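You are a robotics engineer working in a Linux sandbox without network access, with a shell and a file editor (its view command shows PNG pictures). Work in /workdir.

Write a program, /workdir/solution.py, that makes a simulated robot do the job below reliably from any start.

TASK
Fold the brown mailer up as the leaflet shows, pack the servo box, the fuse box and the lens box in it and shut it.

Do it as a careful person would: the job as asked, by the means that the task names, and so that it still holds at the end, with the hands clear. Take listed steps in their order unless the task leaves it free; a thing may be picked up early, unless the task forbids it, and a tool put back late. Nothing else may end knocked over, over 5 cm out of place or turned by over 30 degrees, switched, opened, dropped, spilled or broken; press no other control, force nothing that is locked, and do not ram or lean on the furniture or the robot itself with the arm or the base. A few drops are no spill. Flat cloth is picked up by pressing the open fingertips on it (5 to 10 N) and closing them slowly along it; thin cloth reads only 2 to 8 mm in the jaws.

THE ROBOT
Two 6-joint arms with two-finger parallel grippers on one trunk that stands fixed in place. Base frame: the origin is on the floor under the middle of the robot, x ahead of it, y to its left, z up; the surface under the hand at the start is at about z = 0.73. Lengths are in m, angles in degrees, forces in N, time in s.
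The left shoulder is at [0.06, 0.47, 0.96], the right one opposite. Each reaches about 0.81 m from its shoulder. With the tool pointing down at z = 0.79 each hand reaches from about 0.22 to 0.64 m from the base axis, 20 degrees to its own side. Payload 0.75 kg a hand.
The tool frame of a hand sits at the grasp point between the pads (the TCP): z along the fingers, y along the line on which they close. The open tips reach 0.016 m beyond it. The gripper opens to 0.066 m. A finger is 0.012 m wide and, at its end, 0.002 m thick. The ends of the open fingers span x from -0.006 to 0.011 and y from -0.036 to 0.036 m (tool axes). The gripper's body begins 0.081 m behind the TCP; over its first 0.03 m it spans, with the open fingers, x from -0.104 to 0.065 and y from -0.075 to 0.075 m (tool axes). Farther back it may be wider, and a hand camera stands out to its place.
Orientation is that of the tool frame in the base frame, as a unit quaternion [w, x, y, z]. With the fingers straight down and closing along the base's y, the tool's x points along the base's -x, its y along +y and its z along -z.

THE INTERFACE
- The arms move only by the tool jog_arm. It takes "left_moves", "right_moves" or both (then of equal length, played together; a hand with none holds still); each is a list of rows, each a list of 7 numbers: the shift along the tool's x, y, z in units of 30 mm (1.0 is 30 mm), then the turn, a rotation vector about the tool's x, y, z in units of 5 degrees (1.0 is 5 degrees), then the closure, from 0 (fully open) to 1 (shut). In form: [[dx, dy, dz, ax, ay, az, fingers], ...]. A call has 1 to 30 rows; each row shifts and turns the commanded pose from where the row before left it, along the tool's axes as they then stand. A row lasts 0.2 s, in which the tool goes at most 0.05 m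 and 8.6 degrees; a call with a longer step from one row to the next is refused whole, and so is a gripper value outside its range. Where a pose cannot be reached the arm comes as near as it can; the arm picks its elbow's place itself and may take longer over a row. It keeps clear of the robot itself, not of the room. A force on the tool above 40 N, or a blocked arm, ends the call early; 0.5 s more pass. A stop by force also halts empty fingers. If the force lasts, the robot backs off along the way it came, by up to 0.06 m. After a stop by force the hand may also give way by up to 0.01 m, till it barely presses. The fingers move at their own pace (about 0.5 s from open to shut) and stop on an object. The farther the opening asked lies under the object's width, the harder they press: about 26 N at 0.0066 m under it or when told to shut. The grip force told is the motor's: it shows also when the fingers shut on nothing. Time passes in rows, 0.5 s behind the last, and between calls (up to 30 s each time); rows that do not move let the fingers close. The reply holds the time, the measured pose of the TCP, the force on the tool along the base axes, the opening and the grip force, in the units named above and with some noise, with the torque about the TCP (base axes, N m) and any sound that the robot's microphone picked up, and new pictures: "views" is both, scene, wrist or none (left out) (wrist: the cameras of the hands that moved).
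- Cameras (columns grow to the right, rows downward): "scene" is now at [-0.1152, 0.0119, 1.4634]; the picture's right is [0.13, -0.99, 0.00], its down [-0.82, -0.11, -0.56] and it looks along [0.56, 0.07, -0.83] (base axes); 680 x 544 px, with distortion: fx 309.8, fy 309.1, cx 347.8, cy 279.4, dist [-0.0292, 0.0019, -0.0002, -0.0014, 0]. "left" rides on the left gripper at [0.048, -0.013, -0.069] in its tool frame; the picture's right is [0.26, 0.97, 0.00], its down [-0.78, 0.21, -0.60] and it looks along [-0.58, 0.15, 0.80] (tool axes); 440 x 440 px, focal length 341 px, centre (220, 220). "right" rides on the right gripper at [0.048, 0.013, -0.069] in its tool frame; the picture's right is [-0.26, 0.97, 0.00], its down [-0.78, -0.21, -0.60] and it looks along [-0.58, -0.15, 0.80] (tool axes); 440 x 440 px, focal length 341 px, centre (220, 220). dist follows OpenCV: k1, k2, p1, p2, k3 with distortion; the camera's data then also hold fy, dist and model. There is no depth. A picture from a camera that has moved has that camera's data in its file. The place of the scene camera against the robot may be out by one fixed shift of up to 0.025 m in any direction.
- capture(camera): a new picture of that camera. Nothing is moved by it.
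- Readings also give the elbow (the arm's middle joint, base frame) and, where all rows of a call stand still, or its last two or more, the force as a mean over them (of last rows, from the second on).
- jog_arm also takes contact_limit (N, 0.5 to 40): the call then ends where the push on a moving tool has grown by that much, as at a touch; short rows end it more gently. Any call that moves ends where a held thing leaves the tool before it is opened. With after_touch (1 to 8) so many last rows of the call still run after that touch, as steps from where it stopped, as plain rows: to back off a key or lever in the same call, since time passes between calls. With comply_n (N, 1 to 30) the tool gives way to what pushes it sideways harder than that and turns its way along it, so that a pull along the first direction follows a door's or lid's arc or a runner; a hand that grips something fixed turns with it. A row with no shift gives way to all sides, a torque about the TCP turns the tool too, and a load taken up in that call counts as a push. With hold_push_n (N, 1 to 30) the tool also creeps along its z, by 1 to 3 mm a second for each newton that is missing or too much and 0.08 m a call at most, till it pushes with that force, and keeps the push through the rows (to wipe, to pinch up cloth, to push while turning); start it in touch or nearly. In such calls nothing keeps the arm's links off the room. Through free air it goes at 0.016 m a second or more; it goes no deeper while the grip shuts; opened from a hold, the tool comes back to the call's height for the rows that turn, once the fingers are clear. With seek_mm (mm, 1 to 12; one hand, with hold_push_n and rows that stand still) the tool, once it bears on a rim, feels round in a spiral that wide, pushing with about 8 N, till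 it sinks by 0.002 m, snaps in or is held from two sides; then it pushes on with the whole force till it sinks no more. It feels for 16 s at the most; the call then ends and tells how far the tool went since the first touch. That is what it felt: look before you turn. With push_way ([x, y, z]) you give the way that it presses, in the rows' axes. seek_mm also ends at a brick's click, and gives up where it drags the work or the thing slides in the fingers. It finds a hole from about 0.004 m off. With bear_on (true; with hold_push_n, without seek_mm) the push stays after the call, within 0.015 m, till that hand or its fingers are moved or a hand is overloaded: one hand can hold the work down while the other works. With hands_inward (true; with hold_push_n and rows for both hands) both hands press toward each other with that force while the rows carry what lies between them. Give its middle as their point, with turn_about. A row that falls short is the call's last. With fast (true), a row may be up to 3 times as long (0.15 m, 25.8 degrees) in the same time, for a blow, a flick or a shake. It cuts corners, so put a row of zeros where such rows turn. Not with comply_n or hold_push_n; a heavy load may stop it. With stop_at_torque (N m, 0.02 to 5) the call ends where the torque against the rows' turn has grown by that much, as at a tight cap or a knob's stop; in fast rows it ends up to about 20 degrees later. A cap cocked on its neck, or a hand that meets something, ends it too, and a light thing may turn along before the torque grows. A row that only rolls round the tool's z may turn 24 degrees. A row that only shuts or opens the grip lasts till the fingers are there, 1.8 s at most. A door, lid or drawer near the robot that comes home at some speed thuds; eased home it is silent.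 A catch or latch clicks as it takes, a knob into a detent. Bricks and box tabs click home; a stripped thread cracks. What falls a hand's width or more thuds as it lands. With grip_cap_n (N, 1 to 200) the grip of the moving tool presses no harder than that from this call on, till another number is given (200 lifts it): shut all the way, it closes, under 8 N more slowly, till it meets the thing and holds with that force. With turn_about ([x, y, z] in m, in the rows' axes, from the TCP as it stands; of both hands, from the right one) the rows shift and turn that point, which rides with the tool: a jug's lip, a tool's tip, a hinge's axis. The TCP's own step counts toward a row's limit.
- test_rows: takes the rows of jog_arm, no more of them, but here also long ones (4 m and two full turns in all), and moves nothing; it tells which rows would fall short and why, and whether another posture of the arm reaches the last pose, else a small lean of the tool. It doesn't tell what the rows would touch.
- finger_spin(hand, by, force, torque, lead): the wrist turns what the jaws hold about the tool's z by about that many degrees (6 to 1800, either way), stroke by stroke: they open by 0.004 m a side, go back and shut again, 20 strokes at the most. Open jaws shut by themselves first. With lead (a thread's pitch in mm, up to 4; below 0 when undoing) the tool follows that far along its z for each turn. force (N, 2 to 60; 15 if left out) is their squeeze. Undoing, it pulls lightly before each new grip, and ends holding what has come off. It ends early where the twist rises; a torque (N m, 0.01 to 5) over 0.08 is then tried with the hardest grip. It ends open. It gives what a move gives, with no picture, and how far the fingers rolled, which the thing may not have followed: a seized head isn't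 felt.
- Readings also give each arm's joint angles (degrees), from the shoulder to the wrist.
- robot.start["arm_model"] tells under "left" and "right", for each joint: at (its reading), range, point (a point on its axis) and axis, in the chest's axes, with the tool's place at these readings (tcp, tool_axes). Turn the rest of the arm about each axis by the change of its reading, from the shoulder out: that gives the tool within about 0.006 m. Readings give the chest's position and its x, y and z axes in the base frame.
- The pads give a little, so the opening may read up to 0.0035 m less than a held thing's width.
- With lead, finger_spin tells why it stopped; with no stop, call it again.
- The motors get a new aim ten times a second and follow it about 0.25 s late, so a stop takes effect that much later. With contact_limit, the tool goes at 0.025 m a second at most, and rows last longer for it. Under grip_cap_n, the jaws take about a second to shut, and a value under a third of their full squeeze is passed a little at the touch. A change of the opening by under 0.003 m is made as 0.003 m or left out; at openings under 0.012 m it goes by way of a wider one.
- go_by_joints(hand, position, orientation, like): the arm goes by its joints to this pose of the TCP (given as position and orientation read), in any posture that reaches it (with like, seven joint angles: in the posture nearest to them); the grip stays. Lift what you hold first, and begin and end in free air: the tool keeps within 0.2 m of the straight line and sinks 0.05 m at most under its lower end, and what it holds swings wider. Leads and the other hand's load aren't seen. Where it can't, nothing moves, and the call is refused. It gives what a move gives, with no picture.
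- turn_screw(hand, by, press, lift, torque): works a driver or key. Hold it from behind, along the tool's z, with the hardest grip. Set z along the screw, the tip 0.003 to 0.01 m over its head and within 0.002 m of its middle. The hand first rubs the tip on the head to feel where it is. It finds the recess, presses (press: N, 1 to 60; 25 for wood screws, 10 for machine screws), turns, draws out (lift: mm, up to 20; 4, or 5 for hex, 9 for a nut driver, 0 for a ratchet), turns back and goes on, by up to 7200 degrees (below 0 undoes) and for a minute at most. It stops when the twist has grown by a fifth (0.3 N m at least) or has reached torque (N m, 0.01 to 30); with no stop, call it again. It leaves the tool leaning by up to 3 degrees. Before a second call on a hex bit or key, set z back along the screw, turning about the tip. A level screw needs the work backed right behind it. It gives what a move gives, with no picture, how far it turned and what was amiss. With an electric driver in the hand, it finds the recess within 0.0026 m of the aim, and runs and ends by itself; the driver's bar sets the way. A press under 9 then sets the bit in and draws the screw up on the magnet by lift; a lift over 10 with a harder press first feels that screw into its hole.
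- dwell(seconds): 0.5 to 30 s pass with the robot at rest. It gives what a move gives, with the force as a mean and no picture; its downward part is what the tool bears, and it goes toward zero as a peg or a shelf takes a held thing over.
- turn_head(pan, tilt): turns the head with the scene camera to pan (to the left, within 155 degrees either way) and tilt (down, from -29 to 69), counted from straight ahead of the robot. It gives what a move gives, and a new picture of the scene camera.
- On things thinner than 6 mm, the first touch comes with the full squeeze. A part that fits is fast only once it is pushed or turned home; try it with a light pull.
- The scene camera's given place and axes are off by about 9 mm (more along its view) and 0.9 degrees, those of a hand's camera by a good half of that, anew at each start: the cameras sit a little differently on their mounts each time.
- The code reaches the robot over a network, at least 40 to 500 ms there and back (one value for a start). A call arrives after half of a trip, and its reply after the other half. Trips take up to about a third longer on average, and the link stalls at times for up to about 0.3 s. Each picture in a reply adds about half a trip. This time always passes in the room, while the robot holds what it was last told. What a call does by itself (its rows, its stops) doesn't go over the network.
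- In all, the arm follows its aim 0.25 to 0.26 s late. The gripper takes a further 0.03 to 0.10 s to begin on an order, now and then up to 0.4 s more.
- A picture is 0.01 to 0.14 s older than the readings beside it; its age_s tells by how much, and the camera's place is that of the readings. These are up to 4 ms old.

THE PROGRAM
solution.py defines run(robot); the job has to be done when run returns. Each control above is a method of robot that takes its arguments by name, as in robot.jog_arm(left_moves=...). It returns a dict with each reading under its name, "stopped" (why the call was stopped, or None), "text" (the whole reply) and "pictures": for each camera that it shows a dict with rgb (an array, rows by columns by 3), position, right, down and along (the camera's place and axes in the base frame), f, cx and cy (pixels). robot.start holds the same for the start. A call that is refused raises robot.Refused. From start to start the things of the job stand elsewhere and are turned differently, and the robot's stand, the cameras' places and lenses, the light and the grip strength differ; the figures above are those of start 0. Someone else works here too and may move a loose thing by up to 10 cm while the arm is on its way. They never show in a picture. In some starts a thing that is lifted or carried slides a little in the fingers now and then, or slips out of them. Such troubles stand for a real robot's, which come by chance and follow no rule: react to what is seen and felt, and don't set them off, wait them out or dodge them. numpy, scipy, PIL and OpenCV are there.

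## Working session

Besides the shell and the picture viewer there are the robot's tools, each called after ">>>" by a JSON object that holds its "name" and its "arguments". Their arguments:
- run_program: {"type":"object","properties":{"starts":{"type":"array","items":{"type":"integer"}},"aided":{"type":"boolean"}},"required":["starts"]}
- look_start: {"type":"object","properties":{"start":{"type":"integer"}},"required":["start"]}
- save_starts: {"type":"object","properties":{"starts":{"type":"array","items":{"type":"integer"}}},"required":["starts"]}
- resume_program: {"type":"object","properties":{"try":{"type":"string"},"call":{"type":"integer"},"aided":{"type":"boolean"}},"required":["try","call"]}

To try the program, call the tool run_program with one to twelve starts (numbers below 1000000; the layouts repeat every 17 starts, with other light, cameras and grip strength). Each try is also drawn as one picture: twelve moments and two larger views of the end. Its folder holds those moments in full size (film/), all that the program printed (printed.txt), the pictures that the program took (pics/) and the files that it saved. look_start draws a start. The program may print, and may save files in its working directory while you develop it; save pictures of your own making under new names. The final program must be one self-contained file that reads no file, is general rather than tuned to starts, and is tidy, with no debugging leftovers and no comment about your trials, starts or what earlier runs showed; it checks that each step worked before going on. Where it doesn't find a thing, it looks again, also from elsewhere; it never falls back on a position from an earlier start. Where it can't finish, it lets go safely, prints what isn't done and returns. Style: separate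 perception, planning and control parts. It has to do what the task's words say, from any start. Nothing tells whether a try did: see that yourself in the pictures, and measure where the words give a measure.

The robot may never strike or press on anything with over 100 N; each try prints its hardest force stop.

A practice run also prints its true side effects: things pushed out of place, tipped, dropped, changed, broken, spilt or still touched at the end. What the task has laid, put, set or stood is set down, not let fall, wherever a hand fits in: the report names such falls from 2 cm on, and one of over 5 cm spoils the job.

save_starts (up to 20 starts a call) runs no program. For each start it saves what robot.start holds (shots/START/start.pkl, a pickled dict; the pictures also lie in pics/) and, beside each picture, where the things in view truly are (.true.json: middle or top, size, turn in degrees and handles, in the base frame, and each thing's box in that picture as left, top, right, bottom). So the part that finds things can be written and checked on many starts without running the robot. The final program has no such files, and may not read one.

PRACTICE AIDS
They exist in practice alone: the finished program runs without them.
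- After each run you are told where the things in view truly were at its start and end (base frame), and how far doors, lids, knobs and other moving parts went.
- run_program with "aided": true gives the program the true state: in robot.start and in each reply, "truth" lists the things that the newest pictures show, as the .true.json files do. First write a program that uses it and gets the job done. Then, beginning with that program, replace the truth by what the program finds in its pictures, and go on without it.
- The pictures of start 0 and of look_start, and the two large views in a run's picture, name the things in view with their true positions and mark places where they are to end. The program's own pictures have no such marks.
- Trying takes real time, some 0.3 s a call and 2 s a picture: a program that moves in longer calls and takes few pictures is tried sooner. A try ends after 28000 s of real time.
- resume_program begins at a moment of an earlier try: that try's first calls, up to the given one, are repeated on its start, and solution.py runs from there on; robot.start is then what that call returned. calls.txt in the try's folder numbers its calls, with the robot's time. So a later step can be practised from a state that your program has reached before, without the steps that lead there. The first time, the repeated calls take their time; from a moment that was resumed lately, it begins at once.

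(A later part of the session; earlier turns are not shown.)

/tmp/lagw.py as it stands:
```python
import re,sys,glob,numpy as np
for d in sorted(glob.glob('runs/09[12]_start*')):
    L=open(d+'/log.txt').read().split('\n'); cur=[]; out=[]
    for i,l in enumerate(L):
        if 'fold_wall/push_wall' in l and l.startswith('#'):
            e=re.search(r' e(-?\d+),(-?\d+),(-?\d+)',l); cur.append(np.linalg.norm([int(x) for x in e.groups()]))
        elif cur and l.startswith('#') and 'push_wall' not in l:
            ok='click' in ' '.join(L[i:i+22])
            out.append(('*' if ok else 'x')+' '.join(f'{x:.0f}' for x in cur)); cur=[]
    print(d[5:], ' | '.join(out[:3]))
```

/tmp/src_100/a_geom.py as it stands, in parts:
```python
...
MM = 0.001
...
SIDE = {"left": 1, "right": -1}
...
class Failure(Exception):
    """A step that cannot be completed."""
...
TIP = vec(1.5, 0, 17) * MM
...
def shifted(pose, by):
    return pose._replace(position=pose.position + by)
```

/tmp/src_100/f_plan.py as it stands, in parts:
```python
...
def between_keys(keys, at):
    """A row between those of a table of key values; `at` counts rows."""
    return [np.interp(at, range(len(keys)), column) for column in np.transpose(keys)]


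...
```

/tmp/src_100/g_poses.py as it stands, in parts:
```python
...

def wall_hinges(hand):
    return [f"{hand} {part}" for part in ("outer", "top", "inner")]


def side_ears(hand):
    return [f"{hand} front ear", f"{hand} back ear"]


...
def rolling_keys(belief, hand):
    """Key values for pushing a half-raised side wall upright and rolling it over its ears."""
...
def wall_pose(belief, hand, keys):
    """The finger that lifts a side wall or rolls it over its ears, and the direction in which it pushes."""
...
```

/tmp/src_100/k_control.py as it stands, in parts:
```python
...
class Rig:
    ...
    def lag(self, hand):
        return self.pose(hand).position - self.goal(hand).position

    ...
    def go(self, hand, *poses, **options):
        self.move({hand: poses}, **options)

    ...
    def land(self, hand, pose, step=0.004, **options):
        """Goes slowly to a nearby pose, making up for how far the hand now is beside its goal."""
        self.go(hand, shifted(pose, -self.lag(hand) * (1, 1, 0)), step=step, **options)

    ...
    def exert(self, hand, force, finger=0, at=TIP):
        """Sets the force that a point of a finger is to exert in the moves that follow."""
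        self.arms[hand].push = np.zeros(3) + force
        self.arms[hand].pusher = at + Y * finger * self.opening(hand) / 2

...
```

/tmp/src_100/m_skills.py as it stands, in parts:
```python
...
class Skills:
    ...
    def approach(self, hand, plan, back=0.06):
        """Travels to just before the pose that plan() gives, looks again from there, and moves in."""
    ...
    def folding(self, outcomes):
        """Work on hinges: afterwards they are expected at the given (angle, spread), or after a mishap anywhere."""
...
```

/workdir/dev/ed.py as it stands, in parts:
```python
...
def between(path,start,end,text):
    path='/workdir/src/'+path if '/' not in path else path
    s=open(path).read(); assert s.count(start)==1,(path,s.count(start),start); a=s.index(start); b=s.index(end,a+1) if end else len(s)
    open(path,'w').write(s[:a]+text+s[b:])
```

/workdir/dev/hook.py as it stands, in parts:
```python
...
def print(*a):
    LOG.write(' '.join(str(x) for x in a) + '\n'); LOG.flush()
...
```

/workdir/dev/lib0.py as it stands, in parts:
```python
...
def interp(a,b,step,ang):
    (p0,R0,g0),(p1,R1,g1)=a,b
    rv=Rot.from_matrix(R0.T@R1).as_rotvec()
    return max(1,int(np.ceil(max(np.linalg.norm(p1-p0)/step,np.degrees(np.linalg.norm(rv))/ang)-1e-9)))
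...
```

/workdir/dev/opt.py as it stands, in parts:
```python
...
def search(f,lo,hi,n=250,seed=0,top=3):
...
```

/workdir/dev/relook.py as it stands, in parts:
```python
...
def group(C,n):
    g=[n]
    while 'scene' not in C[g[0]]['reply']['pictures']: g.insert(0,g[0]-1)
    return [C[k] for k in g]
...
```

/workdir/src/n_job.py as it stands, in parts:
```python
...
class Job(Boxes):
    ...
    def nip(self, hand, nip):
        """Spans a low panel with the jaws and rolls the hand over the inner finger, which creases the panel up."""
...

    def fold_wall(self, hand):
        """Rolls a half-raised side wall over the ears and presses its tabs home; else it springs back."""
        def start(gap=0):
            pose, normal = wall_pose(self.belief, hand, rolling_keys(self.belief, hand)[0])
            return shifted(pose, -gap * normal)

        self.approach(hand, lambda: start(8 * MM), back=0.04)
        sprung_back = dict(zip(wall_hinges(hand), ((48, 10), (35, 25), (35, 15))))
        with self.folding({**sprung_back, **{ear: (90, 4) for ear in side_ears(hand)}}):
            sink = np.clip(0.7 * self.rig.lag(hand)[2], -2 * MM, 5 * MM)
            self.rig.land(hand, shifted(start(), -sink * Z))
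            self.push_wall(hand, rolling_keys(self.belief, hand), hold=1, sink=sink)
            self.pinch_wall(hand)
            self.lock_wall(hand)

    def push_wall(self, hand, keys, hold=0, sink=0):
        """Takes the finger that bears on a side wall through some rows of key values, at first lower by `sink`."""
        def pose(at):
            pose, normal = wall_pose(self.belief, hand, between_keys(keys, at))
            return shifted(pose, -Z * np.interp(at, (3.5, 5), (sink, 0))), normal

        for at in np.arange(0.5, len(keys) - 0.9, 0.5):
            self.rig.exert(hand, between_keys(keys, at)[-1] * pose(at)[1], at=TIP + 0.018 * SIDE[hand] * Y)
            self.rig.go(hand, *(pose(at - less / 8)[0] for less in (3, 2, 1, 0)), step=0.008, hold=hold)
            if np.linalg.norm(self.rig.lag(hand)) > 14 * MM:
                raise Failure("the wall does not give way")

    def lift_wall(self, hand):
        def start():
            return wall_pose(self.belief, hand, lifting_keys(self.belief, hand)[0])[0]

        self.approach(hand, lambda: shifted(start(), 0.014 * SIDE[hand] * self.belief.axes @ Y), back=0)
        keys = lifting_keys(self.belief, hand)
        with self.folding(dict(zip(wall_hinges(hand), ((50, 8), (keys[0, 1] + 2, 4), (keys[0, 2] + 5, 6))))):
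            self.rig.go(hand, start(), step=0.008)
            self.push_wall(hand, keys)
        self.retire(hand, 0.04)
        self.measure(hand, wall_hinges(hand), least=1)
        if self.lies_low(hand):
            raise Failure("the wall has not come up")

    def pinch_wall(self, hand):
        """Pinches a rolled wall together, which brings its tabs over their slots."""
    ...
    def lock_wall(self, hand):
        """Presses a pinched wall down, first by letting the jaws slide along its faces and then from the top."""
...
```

```bash
cd /workdir; for s in 19 20 21 23 26 29 30 32 35 22 25 27; do echo "== $s"; grep -E "^While|RESULT" runs/100_start$s/log.txt | cut -c1-130 | uniq -c; done
```

```text
== 19
      1 While trying to lock the right wall: a joint of the left arm is at its end.
      1 RESULT DONE t=1988 cpu=357 M380,-26,-1 b=91 rbe=90 rw=103 ro=90 rt=82 ri=97
== 20
      1 While trying to lock the left wall: the wall does not give way.
      1 RESULT DONE t=1939 cpu=413 M384,20,1 b=91 lbe=90 lw=103 lo=90 lt=84 li=95
== 21
      5 While trying to lock the left wall: the wall does not give way.
      1 RESULT STOPPED in fold and lock one side wall: could not lock the left wall t=1794 cpu=540 M400,-44,-4 f=82 b=80 rfe=95 rbe=91 ri=
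== 23
      5 While trying to lock the left wall: the wall does not give way.
      1 RESULT STOPPED in fold and lock one side wall: could not lock the left wall t=2004 cpu=610 M395,-26,-12 f=82 li=20 rfe=96 ri=18
== 26
      1 While trying to lock the left wall: the wall does not give way.
      1 RESULT DONE t=2038 cpu=447 M375,16,-1 b=91 lbe=90 lw=103 lo=90 lt=86 li=93
== 29
      1 RESULT STOPPED in raise the front wall: could not fold the front part t=780 cpu=143 M375,-33,0 b=74 li=21 ri=25
== 30
      1 RESULT DONE t=1911 cpu=362 M378,-30,2 b=91 rbe=90 rw=103 ro=90 rt=83 ri=96
== 32
      1 RESULT DONE t=2086 cpu=417 M361,9,4 b=91 lbe=90 lw=103 lo=90 lt=88 li=92 ro=90 rt=95
== 35
      1 While trying to lock the right wall: a joint of the left arm is at its end.
      4 While trying to lock the right wall: the wall does not give way.
      1 RESULT STOPPED in fold and lock one side wall: could not lock the right wall t=1807 cpu=413 M397,16,3 li=20 ri=20
== 22
      1 RESULT DONE t=1796 cpu=354 M375,10,-1 lw=103 lo=90 lt=87 li=93 rt=95
== 25
      1 While trying to lock the left wall: the wall does not give way.
      1 RESULT DONE t=2294 cpu=485 M371,22,5 b=91 lbe=90 lw=103 lo=90 lt=84 li=95 ro=90 rt=91
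== 27
      1 RESULT STOPPED in raise the front wall: could not fold the front part t=967 cpu=192 M423,-23,10 f=50 b=75 li=9
```

```bash
cd /workdir; python3 dev/walls.py 100 2>&1 | cut -c1-220 | head -60
```

```text
start19 552 r z67 91/6/21 > 90/63/29 > 89/98/55 pin 90/70/110 v90 w8.3 open 90/81/98 end 90/81/98 ['_wall/lock_wall7']
start19 635 l z66 90/4/29 > 91/54/34 > 89/98/56 pin 90/70/110 v88 w8.2 open 90/83/96 end 90/85/94 ['_wall/lock_wall6']
start20 511 l z66 90/2/21 > 91/14/26 > 89/98/57 pin 90/73/107 v84 w8.7 open 90/83/96 end 90/83/96 ['_wall/lock_wall6']
start20 617 r z67 91/8/21 > 91/58/30 > 89/98/52 pin 90/73/107 v90 w8.4 open 90/84/95 end 90/90/89 ['_wall/lock_wall5']
start22 454 l z66 90/4/21 > 91/65/27 > 89/98/56 pin 90/71/109 v87 w8.4 open 90/81/98 end 90/87/92 ['_wall/lock_wall7']
start22 553 r z67 90/6/31 > 91/55/39 > 89/98/55 pin 90/72/108 v90 w8.4 open 90/84/95 end 90/85/94 ['_wall/lock_wall6']
start25 512 l z66 91/5/20 > 91/57/28 > 89/98/54 pin 90/71/109 v89 w8.5 open 90/82/98 end 90/83/96 ['_wall/lock_wall5']
start25 601 r z66 90/4/30 > 91/59/37 > 89/98/56 pin 90/72/108 v89 w8.5 open 90/83/97 end 90/91/88 ['_wall/lock_wall6']
start26 547 l z65 91/6/20 > 91/61/26 > 90/98/53 pin 90/70/110 v91 w8.4 open 90/76/103 end 90/87/92 ['lock_wall/press13']
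start26 638 r z66 91/6/20 > 91/67/26 > 89/98/53 pin 90/70/110 v90 w8.3 open 90/82/97 end 90/94/86 ['_wall/lock_wall5']
start30 477 r z66 90/3/21 > 91/62/29 > 89/97/57 pin 90/70/110 v86 w8.5 open 90/81/98 end 90/81/98 ['_wall/lock_wall7']
start30 587 l z67 90/4/20 > 90/59/29 > 89/98/56 pin 90/70/110 v89 w8.5 open 90/83/96 end 90/90/89 ['_wall/lock_wall7']
start32 477 l z66 91/6/21 > 90/63/28 > 89/98/53 pin 90/71/110 v87 w8.3 open 90/81/98 end 90/88/92 ['_wall/lock_wall6']
start32 560 r z66 90/5/30 > 91/60/38 > 89/98/57 pin 90/73/108 v89 w8.4 open 90/82/97 end 90/89/90 ['_wall/lock_wall6']
```

```bash
cd /workdir; for s in 21 23 35; do echo "== $s"; grep -B7 -m2 "does not give way" runs/100_start$s/log.txt | grep -E "push_wall|While" | sed 's/lock_side.fold_wall.//; s/fold_wall.//' | cut -c1-150; done; python3 /tmp/lagw.py >/dev/null; sed -i "s#runs/09\[12\]_start\*#runs/100_start*#" /tmp/lagw.py; python3 /tmp/lagw.py | cut -c1-200
```

```text
== 21
#464 push_wall l:6,112,64 e-3,1,-3 F-5,9,3 w33.0/0 | M384,20,-2 f=88 b=87 lfe=94 lbe=92 lo=90 lt=4 li=27 rfe=93 rbe=88 ri=15
#465 push_wall l:7,111,64 e-2,3,-4 F-4,12,8 w32.4/0 | M384,19,-2 f=88 b=87 lfe=94 lbe=94 lo=91 lt=6 li=27 rfe=93 rbe=88 ri=15
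#466 push_wall l:6,111,64 e-2,7,-2 F-6,12,14 w32.2/0 | M384,19,-2 f=88 b=87 lfe=95 lbe=95 lo=91 lt=6 li=27 rfe=93 rbe=88 ri=15
#467 push_wall l:7,111,65 e-1,9,-1 F-8,13,17 w32.0/0 | M384,19,-2 f=88 b=87 lfe=96 lbe=96 lo=91 lt=6 li=27 rfe=93 rbe=89
#468 push_wall l:9,110,66 e2,11,1 F-9,11,18 w32.1/0 | M386,18,-3 f=88 b=87 lfe=96 lbe=96 lo=91 lt=6 li=27 rfe=94 rbe=90
#469 push_wall l:12,109,66 e4,12,4 F-10,12,18 w31.7/0 | M387,18,-4 f=88 b=87 lfe=96 lbe=96 lo=91 lt=7 li=27 rfe=94 rbe=91
#470 push_wall l:15,108,67 e7,12,8 F-11,14,20 w31.5/0 | M388,16,-5 f=88 b=87 lfe=97 lbe=97 lo=91 lt=8 li=27 rfe=95 rbe=92
While trying to lock the left wall: the wall does not give way.
#521 push_wall l:6,111,66 e-3,-0,0 F-5,9,4 w33.1/0 | M385,9,-2 f=89 b=87 lfe=94 lbe=93 lo=91 lt=6 li=28 rfe=93 rbe=88 ri=15
#522 push_wall l:6,109,66 e-3,2,-0 F-6,12,10 w32.8/0 | M385,9,-2 f=88 b=87 lfe=97 lbe=96 lo=91 lt=11 li=29 rfe=94 rbe=89 ri=15
#523 push_wall l:6,111,64 e-3,6,-1 F-8,12,16 w32.4/0 | M385,9,-2 f=88 b=87 lfe=102 lbe=100 lo=91 lt=7 li=28 rfe=93 rbe=88 ri=15
#524 push_wall l:6,110,65 e-2,9,1 F-10,13,18 w32.2/0 | M385,9,-3 f=88 b=87 lfe=103 lbe=100 lo=91 lt=6 li=28 rfe=93 rbe=89 ri=15
#525 push_wall l:9,110,66 e1,11,2 F-10,11,18 w32.4/0 | M387,8,-4 f=88 b=87 lfe=103 lbe=100 lo=91 lt=5 li=28 rfe=94 rbe=90 ri=15
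#526 push_wall l:11,109,66 e4,12,5 F-10,12,18 w32.0/0 | M388,7,-4 f=88 b=87 lfe=103 lbe=100 lo=91 lt=6 li=28 rfe=94 rbe=90 ri=15
#527 push_wall l:14,108,67 e7,12,8 F-9,13,19 w31.9/0 | M390,6,-5 f=88 b=86 lfe=103 lbe=100 lo=91 lt=7 li=28 rfe=94 rbe=92 ri=15
While trying to lock the left wall: the wall does not give way.
== 23
#434 push_wall l:6,110,66 e-3,-1,-1 F-4,7,4 w33.4/0 | M377,12,-1 f=86 b=87 lfe=97 lbe=92 lo=90 lt=4 li=21 rfe=99 rbe=95
#435 push_wall l:6,110,65 e-3,3,-3 F-4,10,6 w33.4/0 | M377,12,-1 f=86 b=87 lfe=97 lbe=97 lo=91 lt=5 li=21 rfe=99 rbe=95
#436 push_wall l:6,110,65 e-3,6,-2 F-6,12,14 w33.1/0 | M377,12,-1 f=86 b=87 lfe=97 lbe=99 lo=91 lt=4 li=21 rfe=100 rbe=95
#437 push_wall l:6,110,66 e-2,8,-0 F-8,12,17 w32.9/0 | M377,12,-1 f=86 b=87 lfe=101 lbe=103 lo=91 lt=5 li=21 rfe=100 rbe=95
#438 push_wall l:7,109,67 e-2,10,2 F-12,13,20 w32.7/0 | M377,12,-1 f=86 b=87 lfe=104 lbe=108 lo=91 lt=8 li=21 rfe=100 rbe=95
#439 push_wall l:10,108,68 e2,11,5 F-12,13,20 w32.4/0 | M379,11,-2 f=86 b=87 lfe=105 lbe=112 lo=91 lt=10 li=22 rfe=100 rbe=97
#440 push_wall l:12,106,68 e4,11,9 F-12,15,22 w32.2/0 | M380,10,-3 f=86 b=87 lfe=107 lbe=113 lo=91 lt=12 li=22 rfe=101 rbe=98
While trying to lock the left wall: the wall does not give way.
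#487 push_wall l:5,112,66 e-4,1,-1 F-4,9,3 w33.6/0 | M379,3,-1 f=90 b=89 lfe=97 lbe=92 lw=-3 lo=90 lt=2 li=21 rfe=100 rbe=96
#488 push_wall l:5,111,65 e-4,4,-2 F-5,12,7 w33.1/0 | M379,3,-1 f=90 b=89 lfe=97 lbe=96 lw=-3 lo=91 lt=5 li=21 rfe=100 rbe=96
#489 push_wall l:5,111,65 e-4,7,-1 F-8,14,16 w32.9/0 | M379,3,-1 f=90 b=89 lfe=100 lbe=100 lw=-3 lo=91 lt=6 li=21 rfe=100 rbe=96
#490 push_wall l:5,111,66 e-3,9,1 F-10,13,17 w32.9/0 | M379,3,-1 f=90 b=89 lfe=101 lbe=101 lw=-3 lo=91 lt=6 li=21 rfe=100 rbe=96
#491 push_wall l:6,110,67 e-2,11,3 F-12,14,21 w32.7/0 | M380,3,-2 f=90 b=89 lfe=102 lbe=102 lw=-3 lo=91 lt=9 li=21 rfe=100 rbe=97
#492 push_wall l:9,109,67 e1,12,6 F-11,14,20 w32.7/0 | M381,2,-3 f=90 b=89 lfe=103 lbe=103 lw=-3 lo=91 lt=10 li=22 rfe=100 rbe=98
#493 push_wall l:12,108,68 e4,12,9 F-12,14,21 w32.4/0 | M383,0,-4 f=91 b=89 lfe=105 lbe=105 lw=-3 lo=91 lt=12 li=22 rfe=101 rbe=100
While trying to lock the left wall: the wall does not give way.
== 35
#498 push_wall r:6,-110,67 e-3,1,-1 F-5,-8,4 w33.3/0 | M380,-24,1 f=89 b=91 lfe=95 lbe=91 rfe=93 rbe=93 ro=90 rt=5 ri=22
#499 push_wall r:6,-108,67 e-3,-0,-1 F-5,-11,9 w33.1/0 | M380,-24,1 f=89 b=91 lfe=95 lbe=91 rfe=93 rbe=93 ro=91 rt=10 ri=24
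#500 push_wall r:6,-107,68 e-2,-3,-0 F-5,-9,14 w33.3/0 | M380,-24,1 f=89 b=91 lfe=95 lbe=91 rfe=93 rbe=93 ro=91 rt=17 ri=31
#501 push_wall r:8,-112,65 e-1,-10,-2 F-6,-10,12 w33.1/0 | M380,-24,1 f=89 b=91 lfe=96 lbe=91 rfe=93 rbe=93 ro=90 rt=9 ri=21
#502 push_wall r:10,-110,66 e1,-10,1 F-10,-12,18 w32.3/0 | M381,-24,1 f=89 b=91 lfe=96 lbe=92 rfe=97 rbe=97 ro=91 rt=11 ri=21
#503 push_wall r:11,-109,67 e3,-12,4 F-12,-14,20 w32.3/0 | M382,-23,2 f=89 b=91 lfe=96 lbe=93 rfe=100 rbe=101 ro=91 rt=13 ri=21
#504 push_wall r:14,-108,67 e6,-12,8 F-11,-14,20 w32.2/0 | M384,-22,3 f=89 b=91 lfe=96 lbe=94 rfe=104 rbe=104 ro=91 rt=15 ri=21
While trying to lock the right wall: the wall does not give way.
#547 push_wall r:7,-110,66 e-2,1,1 F-5,-10,5 w33.4/0 | M383,-15,2 f=90 b=90 lfe=94 lbe=92 rfe=93 rbe=93 rw=-2 ro=90 rt=10 ri=21
#548 push_wall r:8,-109,67 e-1,-1,0 F-5,-11,9 w33.3/0 | M383,-15,2 f=90 b=90 lfe=94 lbe=92 rfe=94 rbe=94 rw=-2 ro=91 rt=16 ri=24
#549 push_wall r:7,-111,65 e-1,-6,-1 F-7,-11,16 w33.0/0 | M383,-15,2 f=90 b=90 lfe=94 lbe=92 rfe=97 rbe=97 rw=-2 ro=91 rt=11 ri=21
#550 push_wall r:7,-111,66 e-1,-9,0 F-8,-12,16 w33.0/0 | M383,-14,2 f=90 b=90 lfe=94 lbe=92 rfe=98 rbe=99 rw=-2 ro=91 rt=11 ri=21
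#551 push_wall r:9,-110,66 e1,-11,2 F-9,-11,18 w33.0/0 | M384,-14,2 f=90 b=90 lfe=94 lbe=93 rfe=99 rbe=99 rw=-2 ro=91 rt=10 ri=21
#552 push_wall r:12,-109,67 e4,-12,5 F-10,-11,18 w32.6/0 | M386,-13,3 f=90 b=90 lfe=94 lbe=94 rfe=99 rbe=99 rw=-2 ro=91 rt=11 ri=21
#553 push_wall r:14,-108,67 e7,-12,8 F-9,-12,18 w32.6/0 | M388,-12,4 f=90 b=90 lfe=95 lbe=95 rfe=99 rbe=99 rw=-2 ro=91 rt=13 ri=21
While trying to lock the right wall: the wall does not give way.
100_start19 *8 7 5 3 3 4 4 5 6 5 5 3 3 1 | *8 7 4 2 3 5 5 5 6 7 5 4 4 2
100_start20 x7 6 4 4 6 7 10 10 13 15 | *9 8 6 4 4 5 5 7 10 8 7 4 5 4 | *9 9 6 2 2 2 4 4 5 5 5 5 4 4
100_start21 x10 7 6 4 5 8 9 11 13 16 | x9 7 6 3 4 7 9 11 14 16 | x10 9 8 4 5 7 9 11 13 16
100_start22 *9 8 5 2 2 3 2 3 4 5 5 4 4 3 | *7 5 3 1 2 3 4 5 6 5 6 5 5 4
100_start23 x8 7 5 3 5 7 8 10 12 15 | x8 8 6 4 6 8 10 12 13 16 | x10 9 6 4 5 7 9 10 13 16
100_start25 x10 9 8 5 5 9 11 13 14 15 | *8 7 6 4 4 5 5 6 6 6 5 4 3 2 | *8 7 6 4 5 4 5 6 7 5 4 3 2 3
100_start26 x9 7 7 7 8 9 10 11 13 16 | x9 8 6 5 5 7 8 7 8 7 7 4 2 1 | *8 7 6 4 5 5 5 6 7 5 5 3 3 4
100_start27 
100_start29 
100_start30 *9 8 6 4 3 4 4 4 5 3 5 2 2 3 | *8 7 5 4 4 4 4 6 6 4 5 4 3 2
100_start32 *7 7 6 2 3 2 4 4 6 5 6 2 4 3 | *8 7 6 4 4 4 5 5 6 5 5 4 3 2
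100_start35 x8 7 6 3 3 4 10 10 13 16 | x8 8 6 2 1 6 9 11 14 16 | x9 8 6 5 4 9 10 10 13 16
```

```bash
cd /workdir; awk '/STEP raise the front/{f=1} f' runs/100_start29/log.txt | cut -c1-170 | head -75
```

```text
== 244 t=548 STEP raise the front wall M272,-28,-1 b=80 li=21 rw=2
#245 go_home/travel r:1,-373,215 e-1,-2,2 F4,2,0 w66.1/0 | M272,-28,-1 b=80 li=21
#247 inspect/travel/retire l:6,183,78 e0,1,2 F4,-4,-4 w65.7/0 | M272,-27,-1 b=79 li=21
#248 check_boxes/inspect/travel l:91,199,118 e-2,3,-1 F-4,3,2 w65.7/0 | M272,-27,-1 b=79 li=21 ri=25
#249 SIGHT make_room/check_boxes/inspect left lens True 395,170,24 true 391,171,739,-156
== 249 t=568 move the boxes out of the way M272,-27,-1 b=79 li=21 ri=25
#250 transfer/pick/travel l:114,201,77 e-1,-0,0 F7,-5,-4 w53.6/0 | M272,-27,-1 b=79 li=21 ri=25
#251 SIGHT park/transfer/pick left lens True 395,169,24 true 391,171,739,-156
#252 park/transfer/pick l:113,203,32 e-1,2,-0 F1,-0,2 w53.6/0 | M272,-27,-1 b=79 li=21
#253 transfer/pick/land l:115,200,7 e-1,1,-0 F-5,5,2 w53.6/0 | M272,-27,-1 b=79 li=21
#254 transfer/pick/grip l:116,199,6 e0,0,-1 F-2,3,1 w35.3/12 | M272,-27,-1 b=79 li=21
#255 make_room/park/transfer l:114,203,32 e-1,2,1 F5,-6,-5 w35.3/12 | M272,-27,-1 b=79 li=21
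#256 make_room/park/transfer l:196,210,36 e0,2,-0 F-5,4,1 w35.3/12 | M272,-27,-1 b=79 li=21
#257 make_room/park/transfer l:196,210,34 e1,2,-0 F-5,4,2 w35.3/12 | M272,-27,-1 b=79 li=21
#258 park/transfer/land l:193,208,12 e-1,1,-0 F0,-0,2 w35.3/13 | M272,-27,-1 b=79 li=21
#259 park/transfer/land l:196,208,7 e-0,0,0 F-8,5,2 w35.3/12 | M272,-27,-1 b=79 li=21
#260 park/transfer/grip l:197,208,6 e0,0,-0 F-6,3,2 w41.4/0 | M272,-27,-1 b=79 li=21
#261 make_room/park/transfer l:195,209,77 e1,1,-0 F1,-1,-4 w54.3/0 | M272,-27,-1 b=79 li=21
#262 SIGHT make_room/park/transfer left lens True 477,175,0 true 473,175,739,-180
== 262 t=589 fold the front part M272,-27,-1 b=79 li=21
== 262 t=589 tow the mailer M272,-27,-1 b=79 li=21
#263 tow/go_home/travel l:-17,432,212 e-0,4,-1 F4,-2,0 w66.1/0 | M272,-27,-1 b=79 li=21 rw=2 ri=25
#264 bear_on/approach/travel l:-1,167,83 e-0,0,-0 F-2,4,2 w3.4/0 | M272,-27,-1 b=79 li=21
#266 LOOK tow/bear_on/approach left 1.1s dP3.7,-1.1,-0.2 
#267 tow/bear_on/approach l:-0,136,12 e-0,1,-1 F-2,3,4 w3.4/0 | M272,-27,-1 b=79 li=21
#268 tow/bear_on/land l:-0,135,5 e-0,1,0 F-2,3,5 w3.4/0 | M272,-27,-1 b=79 li=21
#269 tow/bear_on/press l:0,135,4 e0,1,-1 F3,-1,6 w3.4/0 | M272,-27,-1 b=79 li=21
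#270 tow/bear_on/press l:0,135,4 e0,1,-1 F2,-3,12 w3.4/0 | M272,-27,-1 b=79 li=21
#271 bear_on/approach/travel r:-0,-169,84 e-1,-2,-0 F1,-0,3 w3.4/0 | M272,-27,-1 b=79 li=21 rw=2 ri=25
#273 LOOK tow/bear_on/approach right 1.0s dP4.4,-1.2,-0.1 
#274 tow/bear_on/approach r:-3,-137,15 e-3,-2,2 F-2,-2,4 w3.4/0 | M272,-27,-1 b=79 li=21 rw=2 ri=25
#275 tow/bear_on/land r:1,-135,6 e-1,-2,1 F-3,-2,5 w3.4/0 | M272,-27,-1 b=79 li=21 rw=2 ri=25
#276 tow/bear_on/press r:2,-138,4 e-1,-5,-1 F0,3,5 w3.4/0 | M272,-27,-1 b=79 li=21 rw=2 ri=25
#277 tow/bear_on/press r:2,-138,3 e-1,-5,-1 F0,1,14 w3.4/0 | M272,-27,-1 b=79 li=21 rw=2 ri=25
#278 keep_in_place/put_in_place/tow l:-63,137,4 e-1,-1,-0 F-10,2,15 w3.4/1 r:-65,-136,4 e-3,-0,0 F-11,-2,20 w3.4/0 | M311,-30,-1 b=77 li=21 rw=2 ri=25
#279 keep_in_place/put_in_place/tow l:-31,136,4 e-1,-1,-0 F-9,2,16 w3.4/0 r:-30,-137,4 e-3,-1,1 F-11,-0,15 w3.4/0 | M344,-31,0 b=76 li=21 rw=2 ri=25
#280 keep_in_place/put_in_place/tow l:-10,135,3 e-0,-1,-1 F-10,2,15 w3.4/1 r:-9,-138,4 e-2,-1,1 F-11,-0,17 w3.4/0 | M365,-32,0 b=75 li=21 rw=2 ri=25
#281 keep_in_place/put_in_place/tow l:-1,135,3 e-0,-1,-1 F-10,2,16 w3.4/0 r:2,-138,5 e-3,-1,1 F-12,-2,16 w3.4/0 | M375,-32,0 b=74 li=21 rw=2 ri=25
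#282 keep_in_place/put_in_place/tow l:-1,135,4 e-0,0,0 F1,0,14 w3.4/1 r:-1,-140,5 e-3,-2,0 F7,5,1 w3.0/0 | M375,-32,0 b=74 li=21 rw=2 ri=25
#283 put_in_place/tow/retire l:-1,170,72 e-0,3,-2 F5,-3,-4 w3.4/0 | M375,-33,0 b=74 li=21 rw=2 ri=25
#284 put_in_place/tow/retire r:-1,-173,76 e-2,-3,0 F5,3,-4 w3.4/0 | M374,-33,0 b=74 li=21 rw=2 ri=25
#287 LOOK keep_in_place/put_in_place/tow left,right 1.5s dP4.2,-0.6,-0.0 b=77~0(74)! 
#288 bear_on/approach/travel l:-0,185,82 e-0,2,-2 F5,-4,-3 w66.1/0 | M374,-33,0 b=74 li=21 rw=2 ri=25
#290 LOOK anchor/bear_on/approach left 1.1s dP4.3,-0.8,0.0 rw=-1~1(2)! 
#291 anchor/bear_on/approach l:-1,151,12 e-1,0,-1 F-3,2,4 w66.1/0 | M374,-33,0 b=74 li=21 rw=2 ri=25
#292 anchor/bear_on/land l:0,150,4 e-1,-0,-1 F-3,3,4 w66.1/0 | M374,-33,0 b=74 li=21 rw=2 ri=25
#293 anchor/bear_on/press l:0,150,4 e-0,-0,-1 F1,-3,10 w65.7/0 | M374,-33,0 b=74 li=21 rw=2 ri=25
#294 anchor/bear_on/press l:0,150,4 e-0,-0,-1 F2,-0,22 w65.7/0 | M374,-33,0 b=74 li=21 rw=2 ri=25
#295 lift/keep_in_place/anchor l:0,150,4 e-0,-0,-1 F-6,1,21 w65.7/0 | M374,-33,0 b=74 li=21 rw=2 ri=25
#296 nip/approach/travel r:-73,-9,87 e18,-36,18 F-3,-6,1 w66.1/0 | M374,-33,0 b=74 li=21
#297 nip/approach/travel r:-93,24,70 e-4,-3,1 F-0,-0,2 w66.1/0 | M374,-33,0 b=74 li=21
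#299 LOOK lift/nip/approach right 1.0s dP3.9,-1.8,-0.4 rw=-1~1(2)! 
#300 lift/nip/approach r:-89,33,11 e-3,-2,1 F-3,-7,3 w66.1/0 | M374,-33,0 b=74 li=21 ri=25
#301 lift/nip/land r:-85,35,3 e-3,-2,1 F-3,-6,3 w66.1/0 | M374,-33,0 b=74 li=21 ri=25
#302 lift/nip/press r:-86,33,1 e-3,-4,-2 F1,2,8 w65.7/0 | M374,-33,0 b=74 li=21 ri=25
#303 lift/nip/press r:-86,32,0 e-3,-4,-2 F4,7,16 w65.4/0 | M374,-33,0 b=74 li=21 ri=25
#304 lift/nip r:-87,28,0 e-3,-7,-2 F6,10,8 w59.7/1 | M374,-33,0 b=74 li=21 ri=25
#305 lift/nip r:-88,26,1 e-5,-8,-2 F-2,-1,12 w53.6/10 | M374,-33,0 b=74 li=21 ri=25
#306 lift/nip r:-73,27,9 e4,-8,-10 F2,2,14 w23.2/0 | M374,-33,0 b=74 li=21 rw=2
#307 lift/nip r:-88,33,28 e-2,-2,1 F5,8,-4 w65.7/0 | M374,-33,0 b=74 li=21 rw=2
#308 measure/visit_vantage/travel r:-128,-108,135 e-3,-4,1 F4,6,-2 w65.7/0 | M374,-33,0 b=74 li=21 rw=2 ri=25
#310 LOOK lift/nip/measure right 2.7s dP4.4,-3.5,-0.4 rw=-1~1(2)! 
== 310 t=667 fold the front part M374,-33,0 b=74 li=21 ri=25
#311 nip/approach/travel r:-92,26,70 e-4,-1,1 F-3,-8,1 w65.7/0 | M374,-33,0 b=74 li=21
#313 LOOK lift/nip/approach right 1.0s dP3.9,-3.6,-0.4 rw=-1~2(2)! 
#314 lift/nip/approach r:-88,33,11 e-2,-2,0 F-4,-6,3 w65.7/0 | M374,-33,0 b=74 li=21 ri=25
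#315 lift/nip/land r:-86,36,2 e-2,-2,0 F-3,-6,3 w65.7/0 | M374,-33,0 b=74 li=21 ri=25
#316 lift/nip/press r:-87,34,1 e-3,-3,-2 F2,3,7 w65.4/0 | M374,-33,0 b=74 li=21 ri=25
#317 lift/nip/press r:-87,34,0 e-3,-4,-2 F7,10,15 w65.4/0 | M374,-33,0 b=74 li=21 ri=25
#318 lift/nip r:-88,28,1 e-5,-6,-2 F6,10,8 w59.7/1 | M374,-33,0 b=74 li=21 ri=25
#319 lift/nip r:-90,26,1 e-6,-8,-2 F-1,0,11 w49.4/9 | M374,-33,0 b=74 li=21 ri=25
#320 lift/nip r:-73,27,7 e2,-7,-11 F-0,-0,13 w14.8/0 | M374,-33,0 b=74 li=21 rw=2
#321 lift/nip r:-90,34,28 e-4,-1,1 F6,8,-3 w65.7/0 | M374,-33,0 b=74 li=21 rw=2
#322 measure/visit_vantage/travel r:-128,-108,135 e-2,-3,1 F4,5,-2 w65.7/0 | M374,-33,0 b=74 li=21 rw=2 ri=25
#324 LOOK lift/nip/measure right 2.9s dP4.5,-3.5,-0.3 rw=-1~2(2)! 
```

```bash
cd /workdir; cat > /tmp/roll2.py <<'X'
import re,sys,glob,numpy as np
for d in sorted(glob.glob('runs/091_start*'))+sorted(glob.glob('runs/100_start*')):
    L=open(d+'/log.txt').read().split('\n'); cur=[]; n=0
    for i,l in enumerate(L):
        if 'fold_wall/push_wall' in l and l.startswith('#'):
            m=re.search(r' ([lr]):(-?\d+),(-?\d+),(-?\d+) e(-?\d+),(-?\d+),(-?\d+)',l); h=m.group(1); s=1 if h=='l' else -1
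            t=re.search(f' {h}t=(-?\d+)',l); ii=re.search(f' {h}i=(-?\d+)',l)
            cur.append((h,int(m.group(4)),s*int(m.group(6)),int(t.group(1)) if t else 0,int(ii.group(1)) if ii else 0))
        elif cur and l.startswith('#') and 'push_wall' not in l:
            ok='click' in ' '.join(L[i:i+22]); n+=1
            if len(cur)>7 and cur[0][3]<20 and n<4: print(d[5:8],d[14:].ljust(2),cur[0][0],'*' if ok else 'x',' '.join(f'z{c[1]}e{c[2]:+d} {c[3]}/{c[4]}'.ljust(14) for c in cur[3:9]))
            cur=[]
X
python3 /tmp/roll2.py; grep -n "WALL_ROLLING = " -A7 /tmp/src_091/g_poses.py
```

```text
091 0  l * z72e-2 6/34    z70e+0 11/44   z67e+1 21/58   z65e+2 30/61   z63e+5 47/61   z60e+6 59/60  
091 0  r * z69e+1 10/26   z67e+1 29/34   z63e+2 54/34   z61e+4 72/31   z59e+7 87/31   z58e+7 89/31  
091 1  r * z71e+0 7/28    z69e+1 16/40   z66e+1 37/45   z65e+3 47/43   z59e+8 83/37   z58e+7 84/37  
091 1  l * z70e-1 9/27    z69e+0 20/36   z65e+0 42/39   z64e+2 53/37   z60e+7 83/32   z59e+5 84/32  
091 10 r x z71e-2 7/36    z69e+0 14/49   z66e+1 30/58   z64e+2 46/55   z60e+8 78/48   z59e+7 78/48  
091 10 l * z70e-1 9/29    z68e-1 23/38   z65e+0 47/40   z63e+2 60/37   z59e+6 86/34   z59e+6 87/34  
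091 12 r * z71e-2 9/28    z70e+0 17/37   z66e+0 39/41   z65e+2 45/40   z60e+8 80/34   z60e+8 82/34  
091 12 l * z71e-2 9/28    z69e-1 21/37   z66e+0 38/39   z64e+2 56/37   z60e+7 82/34   z60e+7 82/34  
091 13 r * z71e-1 6/27    z70e+0 13/38   z67e+1 28/45   z67e+3 35/45   z60e+8 78/38   z60e+8 78/37  
091 13 l * z71e+0 8/28    z69e+1 18/40   z66e+2 40/43   z64e+3 57/39   z60e+8 84/36   z59e+8 84/35  
091 14 l * z68e-1 10/25   z67e+0 25/31   z63e+0 60/29   z62e+2 75/28   z60e+3 89/28   z59e+3 90/29  
091 14 r * z71e-1 9/26    z69e+0 21/34   z66e+1 44/37   z64e+2 60/34   z60e+7 85/31   z59e+7 86/31  
091 16 r * z71e+0 6/23    z70e+2 14/34   z67e+2 35/38   z66e+4 48/38   z61e+7 82/31   z61e+7 82/31  
091 16 l * z70e+0 9/30    z68e+1 20/39   z64e+2 43/42   z62e+3 63/38   z59e+7 82/36   z59e+8 83/36  
091 2  r x z73e-1 3/33    z71e+0 10/45   z69e+2 14/59   z67e+4 14/74   z65e+6 14/95   z63e+6 14/105 
091 3  l x z67e-1 15/31   z66e+0 35/32   z63e+2 59/30   z60e+3 81/29   z59e+5 90/29   z58e+5 92/29  
091 5  l * z70e+0 6/33    z68e+1 14/48   z67e+4 23/55   z65e+4 38/54   z60e+6 74/47   z59e+9 76/45  
091 5  r * z69e+0 10/37   z67e+2 23/46   z64e+3 46/46   z64e+5 54/45   z60e+7 81/42   z58e+8 83/42  
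091 7  r * z70e-1 6/33    z69e+1 12/46   z66e+1 28/58   z66e+3 36/58   z60e+8 73/50   z60e+8 73/50  
091 7  l * z70e-1 7/28    z69e+1 16/39   z65e+1 39/43   z64e+3 49/42   z59e+6 83/36   z59e+8 83/35  
091 8  l * z70e-1 6/26    z70e+0 14/37   z67e+2 34/40   z65e+3 50/38   z61e+5 84/33   z60e+6 87/32  
091 8  r * z70e-1 6/35    z68e+1 15/50   z65e+2 40/51   z62e+3 63/47   z61e+5 72/46   z59e+6 78/46  
100 19 r * z67e+0 6/21    z67e+1 15/29   z66e+2 34/31   z66e+3 45/31   z64e+4 63/29   z61e+5 85/27  
100 19 l * z66e+0 4/29    z66e+2 10/30   z66e+5 14/33   z66e+5 30/34   z65e+5 54/34   z62e+6 77/34  
100 20 l x z66e+0 3/21    z64e+3 3/20    z65e+6 4/20    z65e+9 5/20    z66e+10 7/22   z67e+12 9/23  
100 20 l * z66e-1 2/21    z66e+0 8/21    z67e+3 12/23   z68e+4 15/25   z69e+6 14/26   z69e+7 17/26  
100 20 r * z67e-1 8/21    z67e+1 10/23   z67e+1 32/30   z66e+3 45/30   z65e+4 58/30   z62e+5 78/26  
100 21 l x z64e+1 4/27    z64e+3 6/27    z64e+7 6/27    z65e+9 6/27    z66e+11 6/27   z66e+12 7/27  
100 21 l x z66e+0 6/28    z66e+2 11/29   z64e+6 7/28    z65e+9 6/28    z66e+11 5/28   z66e+12 6/28  
100 21 l x z64e+1 4/27    z64e+3 6/27    z64e+6 5/27    z65e+9 5/27    z66e+11 5/27   z66e+11 6/27  
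100 22 l * z66e-1 4/21    z66e+0 9/21    z67e+3 14/23   z65e+2 48/27   z64e+3 65/27   z61e+4 91/24  
100 22 r * z67e+0 6/31    z68e+2 12/38   z67e+3 25/45   z66e+4 39/45   z65e+5 55/39   z62e+6 78/38  
100 23 l x z66e-1 4/21    z65e+3 5/21    z65e+6 4/21    z66e+8 5/21    z67e+10 8/21   z68e+11 10/22 
100 23 l x z66e+1 2/21    z65e+4 5/21    z65e+7 6/21    z66e+9 6/21    z67e+11 9/21   z67e+12 10/22 
100 23 l x z64e+1 4/20    z65e+3 7/20    z65e+7 7/20    z66e+9 8/20    z67e+10 9/21   z68e+11 10/22 
100 25 l x z68e-1 5/21    z68e+1 10/26   z64e+8 4/20    z65e+10 5/20   z66e+12 8/21   z67e+13 10/22 
100 25 l * z66e+1 5/20    z66e+2 10/22   z67e+4 13/24   z67e+4 35/28   z65e+5 57/28   z62e+6 82/25  
100 25 r * z66e+0 4/30    z67e+2 10/32   z67e+3 21/37   z66e+3 44/37   z65e+5 59/37   z62e+6 81/35  
100 26 l x z63e+1 3/20    z63e+4 6/20    z64e+7 7/20    z65e+9 8/20    z66e+11 9/20   z67e+12 11/21 
100 26 l x z65e+1 6/20    z66e+3 9/20    z66e+6 14/22   z67e+7 30/26   z64e+6 61/26   z64e+8 66/26  
100 26 r * z66e+1 6/20    z66e+2 11/21   z66e+2 33/28   z65e+3 48/28   z63e+4 67/26   z62e+6 75/25  
100 30 r * z66e+0 3/21    z66e+0 10/21   z67e+3 12/24   z67e+3 32/29   z64e+3 62/29   z61e+4 88/26  
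100 30 l * z67e+0 4/20    z67e+1 10/23   z67e+2 27/30   z65e+2 48/30   z65e+4 59/29   z62e+5 81/26  
100 32 l * z66e+0 6/21    z67e+2 12/22   z66e+1 40/29   z65e+3 53/29   z64e+4 63/28   z61e+6 87/26  
100 32 r * z66e-1 5/30    z67e+1 11/34   z67e+2 23/40   z65e+2 44/40   z64e+3 60/38   z62e+5 83/34  
100 35 r x z67e-1 5/22    z67e+0 10/24   z68e+3 17/31   z65e+10 9/21   z66e+10 11/21  z67e+12 13/21 
100 35 r x z66e-1 10/21   z67e+1 16/24   z65e+6 11/21   z66e+9 11/21   z66e+11 10/21  z67e+12 11/21 
100 35 r x z68e-2 10/22   z68e+0 14/26   z65e+7 9/21    z65e+9 9/21    z66e+10 9/21   z67e+11 12/21 
151:WALL_ROLLING = (
152-    (90, 6, 34, 6, 12, -19, 180, 34, 8, 3),
153-    (91, 40, 40, 6, 8, -22, 180, 34, 8, 9),
154-    (91, 68, 40, 7, 3, -24, 180, 34, 8, 7),
155-    (91, 88, 42, 9, 0, -24, 180, 34, 8, 4),
156-    (90, 94, 48, 27, 0, -24, 180, 38, 8, 2),
157-    (90, 96, 60, 52, 0, -24, 180, 38, 8, 1))
158-/tmp/roll2.py:7: SyntaxWarning: invalid escape sequence '\d'
  t=re.search(f' {h}t=(-?\d+)',l); ii=re.search(f' {h}i=(-?\d+)',l)
/tmp/roll2.py:7: SyntaxWarning: invalid escape sequence '\d'
  t=re.search(f' {h}t=(-?\d+)',l); ii=re.search(f' {h}i=(-?\d+)',l)
```

```bash
cd /workdir; dev/E <<'X'
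between('g_poses.py','WALL_ROLLING = (','def wall_hinges','''WALL_ROLLING = (
    (90, 6, 34, 3.7, 12, -19, 180, 34, 8, 3),
    (91, 40, 38, 3.7, 8, -22, 180, 34, 8, 9),
    (91, 68, 38, 5, 3, -24, 180, 34, 8, 7),
    (91, 88, 42, 8, 0, -24, 180, 34, 8, 4),
    (90, 94, 48, 27, 0, -24, 180, 38, 8, 2),
    (90, 96, 60, 52, 0, -24, 180, 38, 8, 1))


''')
between('n_job.py','    def fold_wall','    def lift_wall','''    def fold_wall(self, hand):
        """Rolls a half-raised side wall over the ears and presses its tabs home; else it springs back."""
        def start():
            pose, normal = wall_pose(self.belief, hand, rolling_keys(self.belief, hand)[0])
            return shifted(pose, -8 * MM * normal)

        self.approach(hand, start, back=0.04)
        sprung_back = dict(zip(wall_hinges(hand), ((48, 10), (35, 25), (35, 15))))
        with self.folding({**sprung_back, **{ear: (90, 4) for ear in side_ears(hand)}}):
            self.roll_wall(hand, rolling_keys(self.belief, hand))
            self.pinch_wall(hand)
            self.lock_wall(hand)

    def roll_wall(self, hand, keys):
        """Where the finger bears too near the hinge to fold the wall's top, it takes a new hold higher up."""
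        rig, outward = self.rig, SIDE[hand] * self.belief.axes @ Y
        rise = -np.clip(0.7 * rig.lag(hand)[2], -2 * MM, 5 * MM)
        rig.land(hand, shifted(wall_pose(self.belief, hand, keys[0])[0], rise * Z))
        self.push_wall(hand, keys, 0, 3.5, rise, hold=1)
        for _ in range(2):
            if rig.lag(hand) @ outward > 6.5 * MM:
                self.push_wall(hand, keys, 3.5, 1, rise)
                rise += 3 * MM
                self.push_wall(hand, keys, 1, 3.5, rise, hold=1)
        self.push_wall(hand, keys, 3.5, len(keys) - 1, rise, hold=1)

    def push_wall(self, hand, keys, start, end, rise=0, hold=0):
        """Takes the finger that bears on a side wall between two rows of key values, in the first rows higher by `rise`."""
        def pose(at):
            pose, normal = wall_pose(self.belief, hand, between_keys(keys, at))
            return shifted(pose, Z * np.interp(at, (3.5, 5), (rise, 0))), normal

        stages = np.linspace(start, end, 1 + int(2 * abs(end - start)))
        for first, last in zip(stages, stages[1:]):
            self.rig.exert(hand, between_keys(keys, last)[-1] * pose(last)[1], at=TIP + 0.018 * SIDE[hand] * Y)
            self.rig.go(hand, *(pose(at)[0] for at in np.linspace(first, last, 5)[1:]), step=0.008, hold=hold)
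            if np.linalg.norm(self.rig.lag(hand)) > 14 * MM:
                raise Failure("the wall does not give way")

''')
sub('n_job.py','''            self.push_wall(hand, keys)
''','''            self.push_wall(hand, keys, 0, len(keys) - 1)
''')
X
cat > /tmp/nips.py <<'X'
import re,sys,glob,numpy as np
for d in sum((sorted(glob.glob(f'runs/{r}_start*')) for r in sys.argv[1:]),[]):
    L=open(d+'/log.txt').read().split('\n'); on=False; out=[]; cur=[]
    for i,l in enumerate(L):
        if 'STEP' in l: on='raise the front' in l
        if not on: continue
        if re.match(r'#\d+ (lift/)?nip/(land|press) ',l) or re.match(r'#\d+ lift/nip(/land|/press)? ',l):
            m=re.search(r' ([lr]):(-?\d+),(-?\d+),(-?\d+) e(-?\d+),(-?\d+),(-?\d+) F\S+ w([\d.]+)/(\d+)',l); f=re.search(r' f=(-?\d+)',l)
            cur.append((m.groups(),int(f.group(1)) if f else 0))
        elif 'LOOK lift/nip/approach' in l: dp=re.search(r'dP(\S+)',l).group(1)
        elif cur and 'near' not in l:
            g=cur[3][0]; out.append(f"{g[0]} dP{dp.split(',')[0]} e{g[4]},{g[5]},{g[6]} w{float(cur[4][0][7]):.0f}>{float(cur[5][0][7]):.0f} f{cur[5][1]}>{cur[-1][1]}"); cur=[]
    print(d[5:8],d[14:].ljust(2),' | '.join(out))
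X
python3 /tmp/nips.py 091 092 100 | cut -c1-260
```

```text
091 0  l dP-5.8 e-5,3,-3 w57>56 f30>9 | l dP-5.0 e-3,6,-2 w57>55 f50>23
091 1  r dP5.1 e-5,-1,-1 w54>53 f30>8 | r dP5.1 e-3,-4,-1 w57>56 f49>21 | r dP5.7 e-3,-4,-1 w54>51 f63>30
091 10 r dP-4.1 e-4,-0,-0 w57>57 f29>8 | r dP-4.0 e-2,-2,0 w59>55 f50>23
091 12 r dP3.6 e-1,-4,-3 w60>58 f29>9 | r dP4.0 e-1,-5,-2 w60>57 f50>22
091 13 r dP3.0 e-2,-4,-2 w60>57 f30>9 | r dP2.8 e-3,-3,-1 w57>56 f50>21
091 14 l dP1.9 e-3,1,-1 w57>56 f30>9 | l dP2.3 e-3,1,-1 w60>56 f50>22
091 16 r dP0.9 e-3,-3,-1 w59>58 f30>9 | r dP0.8 e-2,-3,-0 w59>57 f50>22
091 2  r dP5.7 e-3,-4,-2 w58>57 f30>9 | r dP6.1 e-4,-6,-1 w57>56 f50>23
091 3  l dP0.5 e-3,2,-1 w57>57 f30>9 | l dP0.4 e-2,2,-1 w59>56 f50>22
091 5  l dP7.3 e-3,2,-2 w60>56 f30>9 | l dP7.0 e-3,2,-1 w57>56 f50>22
091 7  r dP3.8 e-6,-1,-0 w55>55 f30>8 | r dP3.7 e-3,-2,0 w56>56 f50>23
091 8  l dP0.1 e-3,1,-0 w59>56 f30>9 | l dP0.2 e-2,4,0 w58>56 f50>21 | l dP0.7 e-3,5,0 w50>49 f67>32
092 11 l dP0.2 e-6,-0,-2 w54>54 f30>8 | l dP0.1 e-2,2,-1 w59>56 f49>21 | l dP0.7 e-3,3,-1 w52>49 f67>32
092 12 r dP3.8 e-3,-5,-3 w58>57 f30>9 | r dP3.9 e-1,-4,-2 w56>55 f50>23
092 13 r dP3.2 e-4,-2,-1 w57>57 f29>9 | r dP3.2 e-2,-4,-1 w60>55 f50>23
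092 15 l dP10.1 e-4,1,-1 w59>57 f29>8 | l dP9.6 e-2,2,0 w57>55 f50>22
092 16 r dP0.6 e-3,-1,-1 w57>56 f29>8 | r dP0.8 e-1,-2,-0 w57>56 f49>20 | r dP1.2 e-3,-2,-0 w51>49 f66>32
092 18 r dP6.0 e-3,-2,-2 w59>57 f30>8 | r dP6.5 e-2,-3,-1 w60>55 f50>22
092 2  r dP5.9 e-2,-2,-1 w57>57 f29>8 | r dP6.3 e-2,-3,-1 w59>57 f50>23
092 3  l dP0.6 e-3,4,-1 w60>56 f30>9 | l dP0.1 e-2,3,-1 w59>56 f50>21
092 4  l dP4.7 e-3,3,-0 w59>58 f30>9 | l dP4.9 e-4,4,-0 w57>56 f50>21 | l dP5.4 e-2,3,-0 w52>50 f66>31
092 6  l dP4.7 e-4,1,-1 w56>56 f30>9 | l dP4.7 e-1,3,-1 w60>56 f50>22
092 7  r dP4.0 e-2,-1,-0 w61>58 f31>9 | r dP3.7 e-2,-0,0 w60>56 f50>21 | r dP4.2 e-1,-1,0 w54>49 f66>32
092 9  l dP3.2 e-3,3,-2 w57>57 f30>9 | l dP2.7 e-1,2,-2 w57>56 f50>22
100 19 r dP4.7 e-1,-1,-2 w61>59 f31>9 | r dP4.8 e-2,-1,-1 w60>56 f50>23
100 20 l dP-0.3 e-5,2,-0 w55>55 f30>9 | l dP-1.1 e-2,4,-0 w57>56 f50>21
100 21 l dP3.2 e-5,1,-1 w55>55 f30>8 | l dP3.1 e-4,2,-1 w57>55 f50>22
100 22 l dP6.5 e-3,1,-2 w57>57 f29>8 | l dP7.0 e-2,2,-1 w58>56 f50>23
100 23 l dP4.6 e-2,1,0 w57>57 f29>8 | l dP5.0 e-2,3,0 w59>57 f50>23
100 25 l dP1.4 e-3,3,-1 w57>57 f29>9 | l dP1.5 e-3,5,-1 w57>55 f50>23
100 26 l dP3.8 e-2,2,-3 w57>57 f29>9 | l dP3.6 e-2,2,-2 w57>55 f50>22
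100 27 r dP-4.3 e-2,-3,-0 w57>57 f30>9 | r dP-3.9 e-2,-2,0 w59>56 f50>21 | r dP-3.1 e-2,-1,0 w48>26 f99>49
100 29 r dP3.9 e-3,-7,-2 w54>23 f0>0 | r dP3.9 e-5,-6,-2 w49>15 f0>0 | r dP3.9 e-4,-8,-2 w52>18 f0>0 | r dP4.1 e-4,-7,-2 w53>11 f0>0 | r dP4.1 e-4,-8,-2 w52>18 f0>0 | r dP3.6 e-4,-8,-2 w53>24 f0>0
100 30 r dP2.1 e-2,-3,-1 w60>57 f30>8 | r dP2.5 e-2,-1,-1 w60>55 f50>22
100 32 l dP10.1 e-3,3,-1 w54>29 f0>0 | l dP10.0 e-2,4,-1 w61>56 f30>9 | l dP9.6 e-2,4,-0 w57>56 f50>21
100 35 r dP7.0 e-2,-3,-1 w60>58 f31>9 | r dP7.2 e-2,-3,-1 w60>56 f50>22
```

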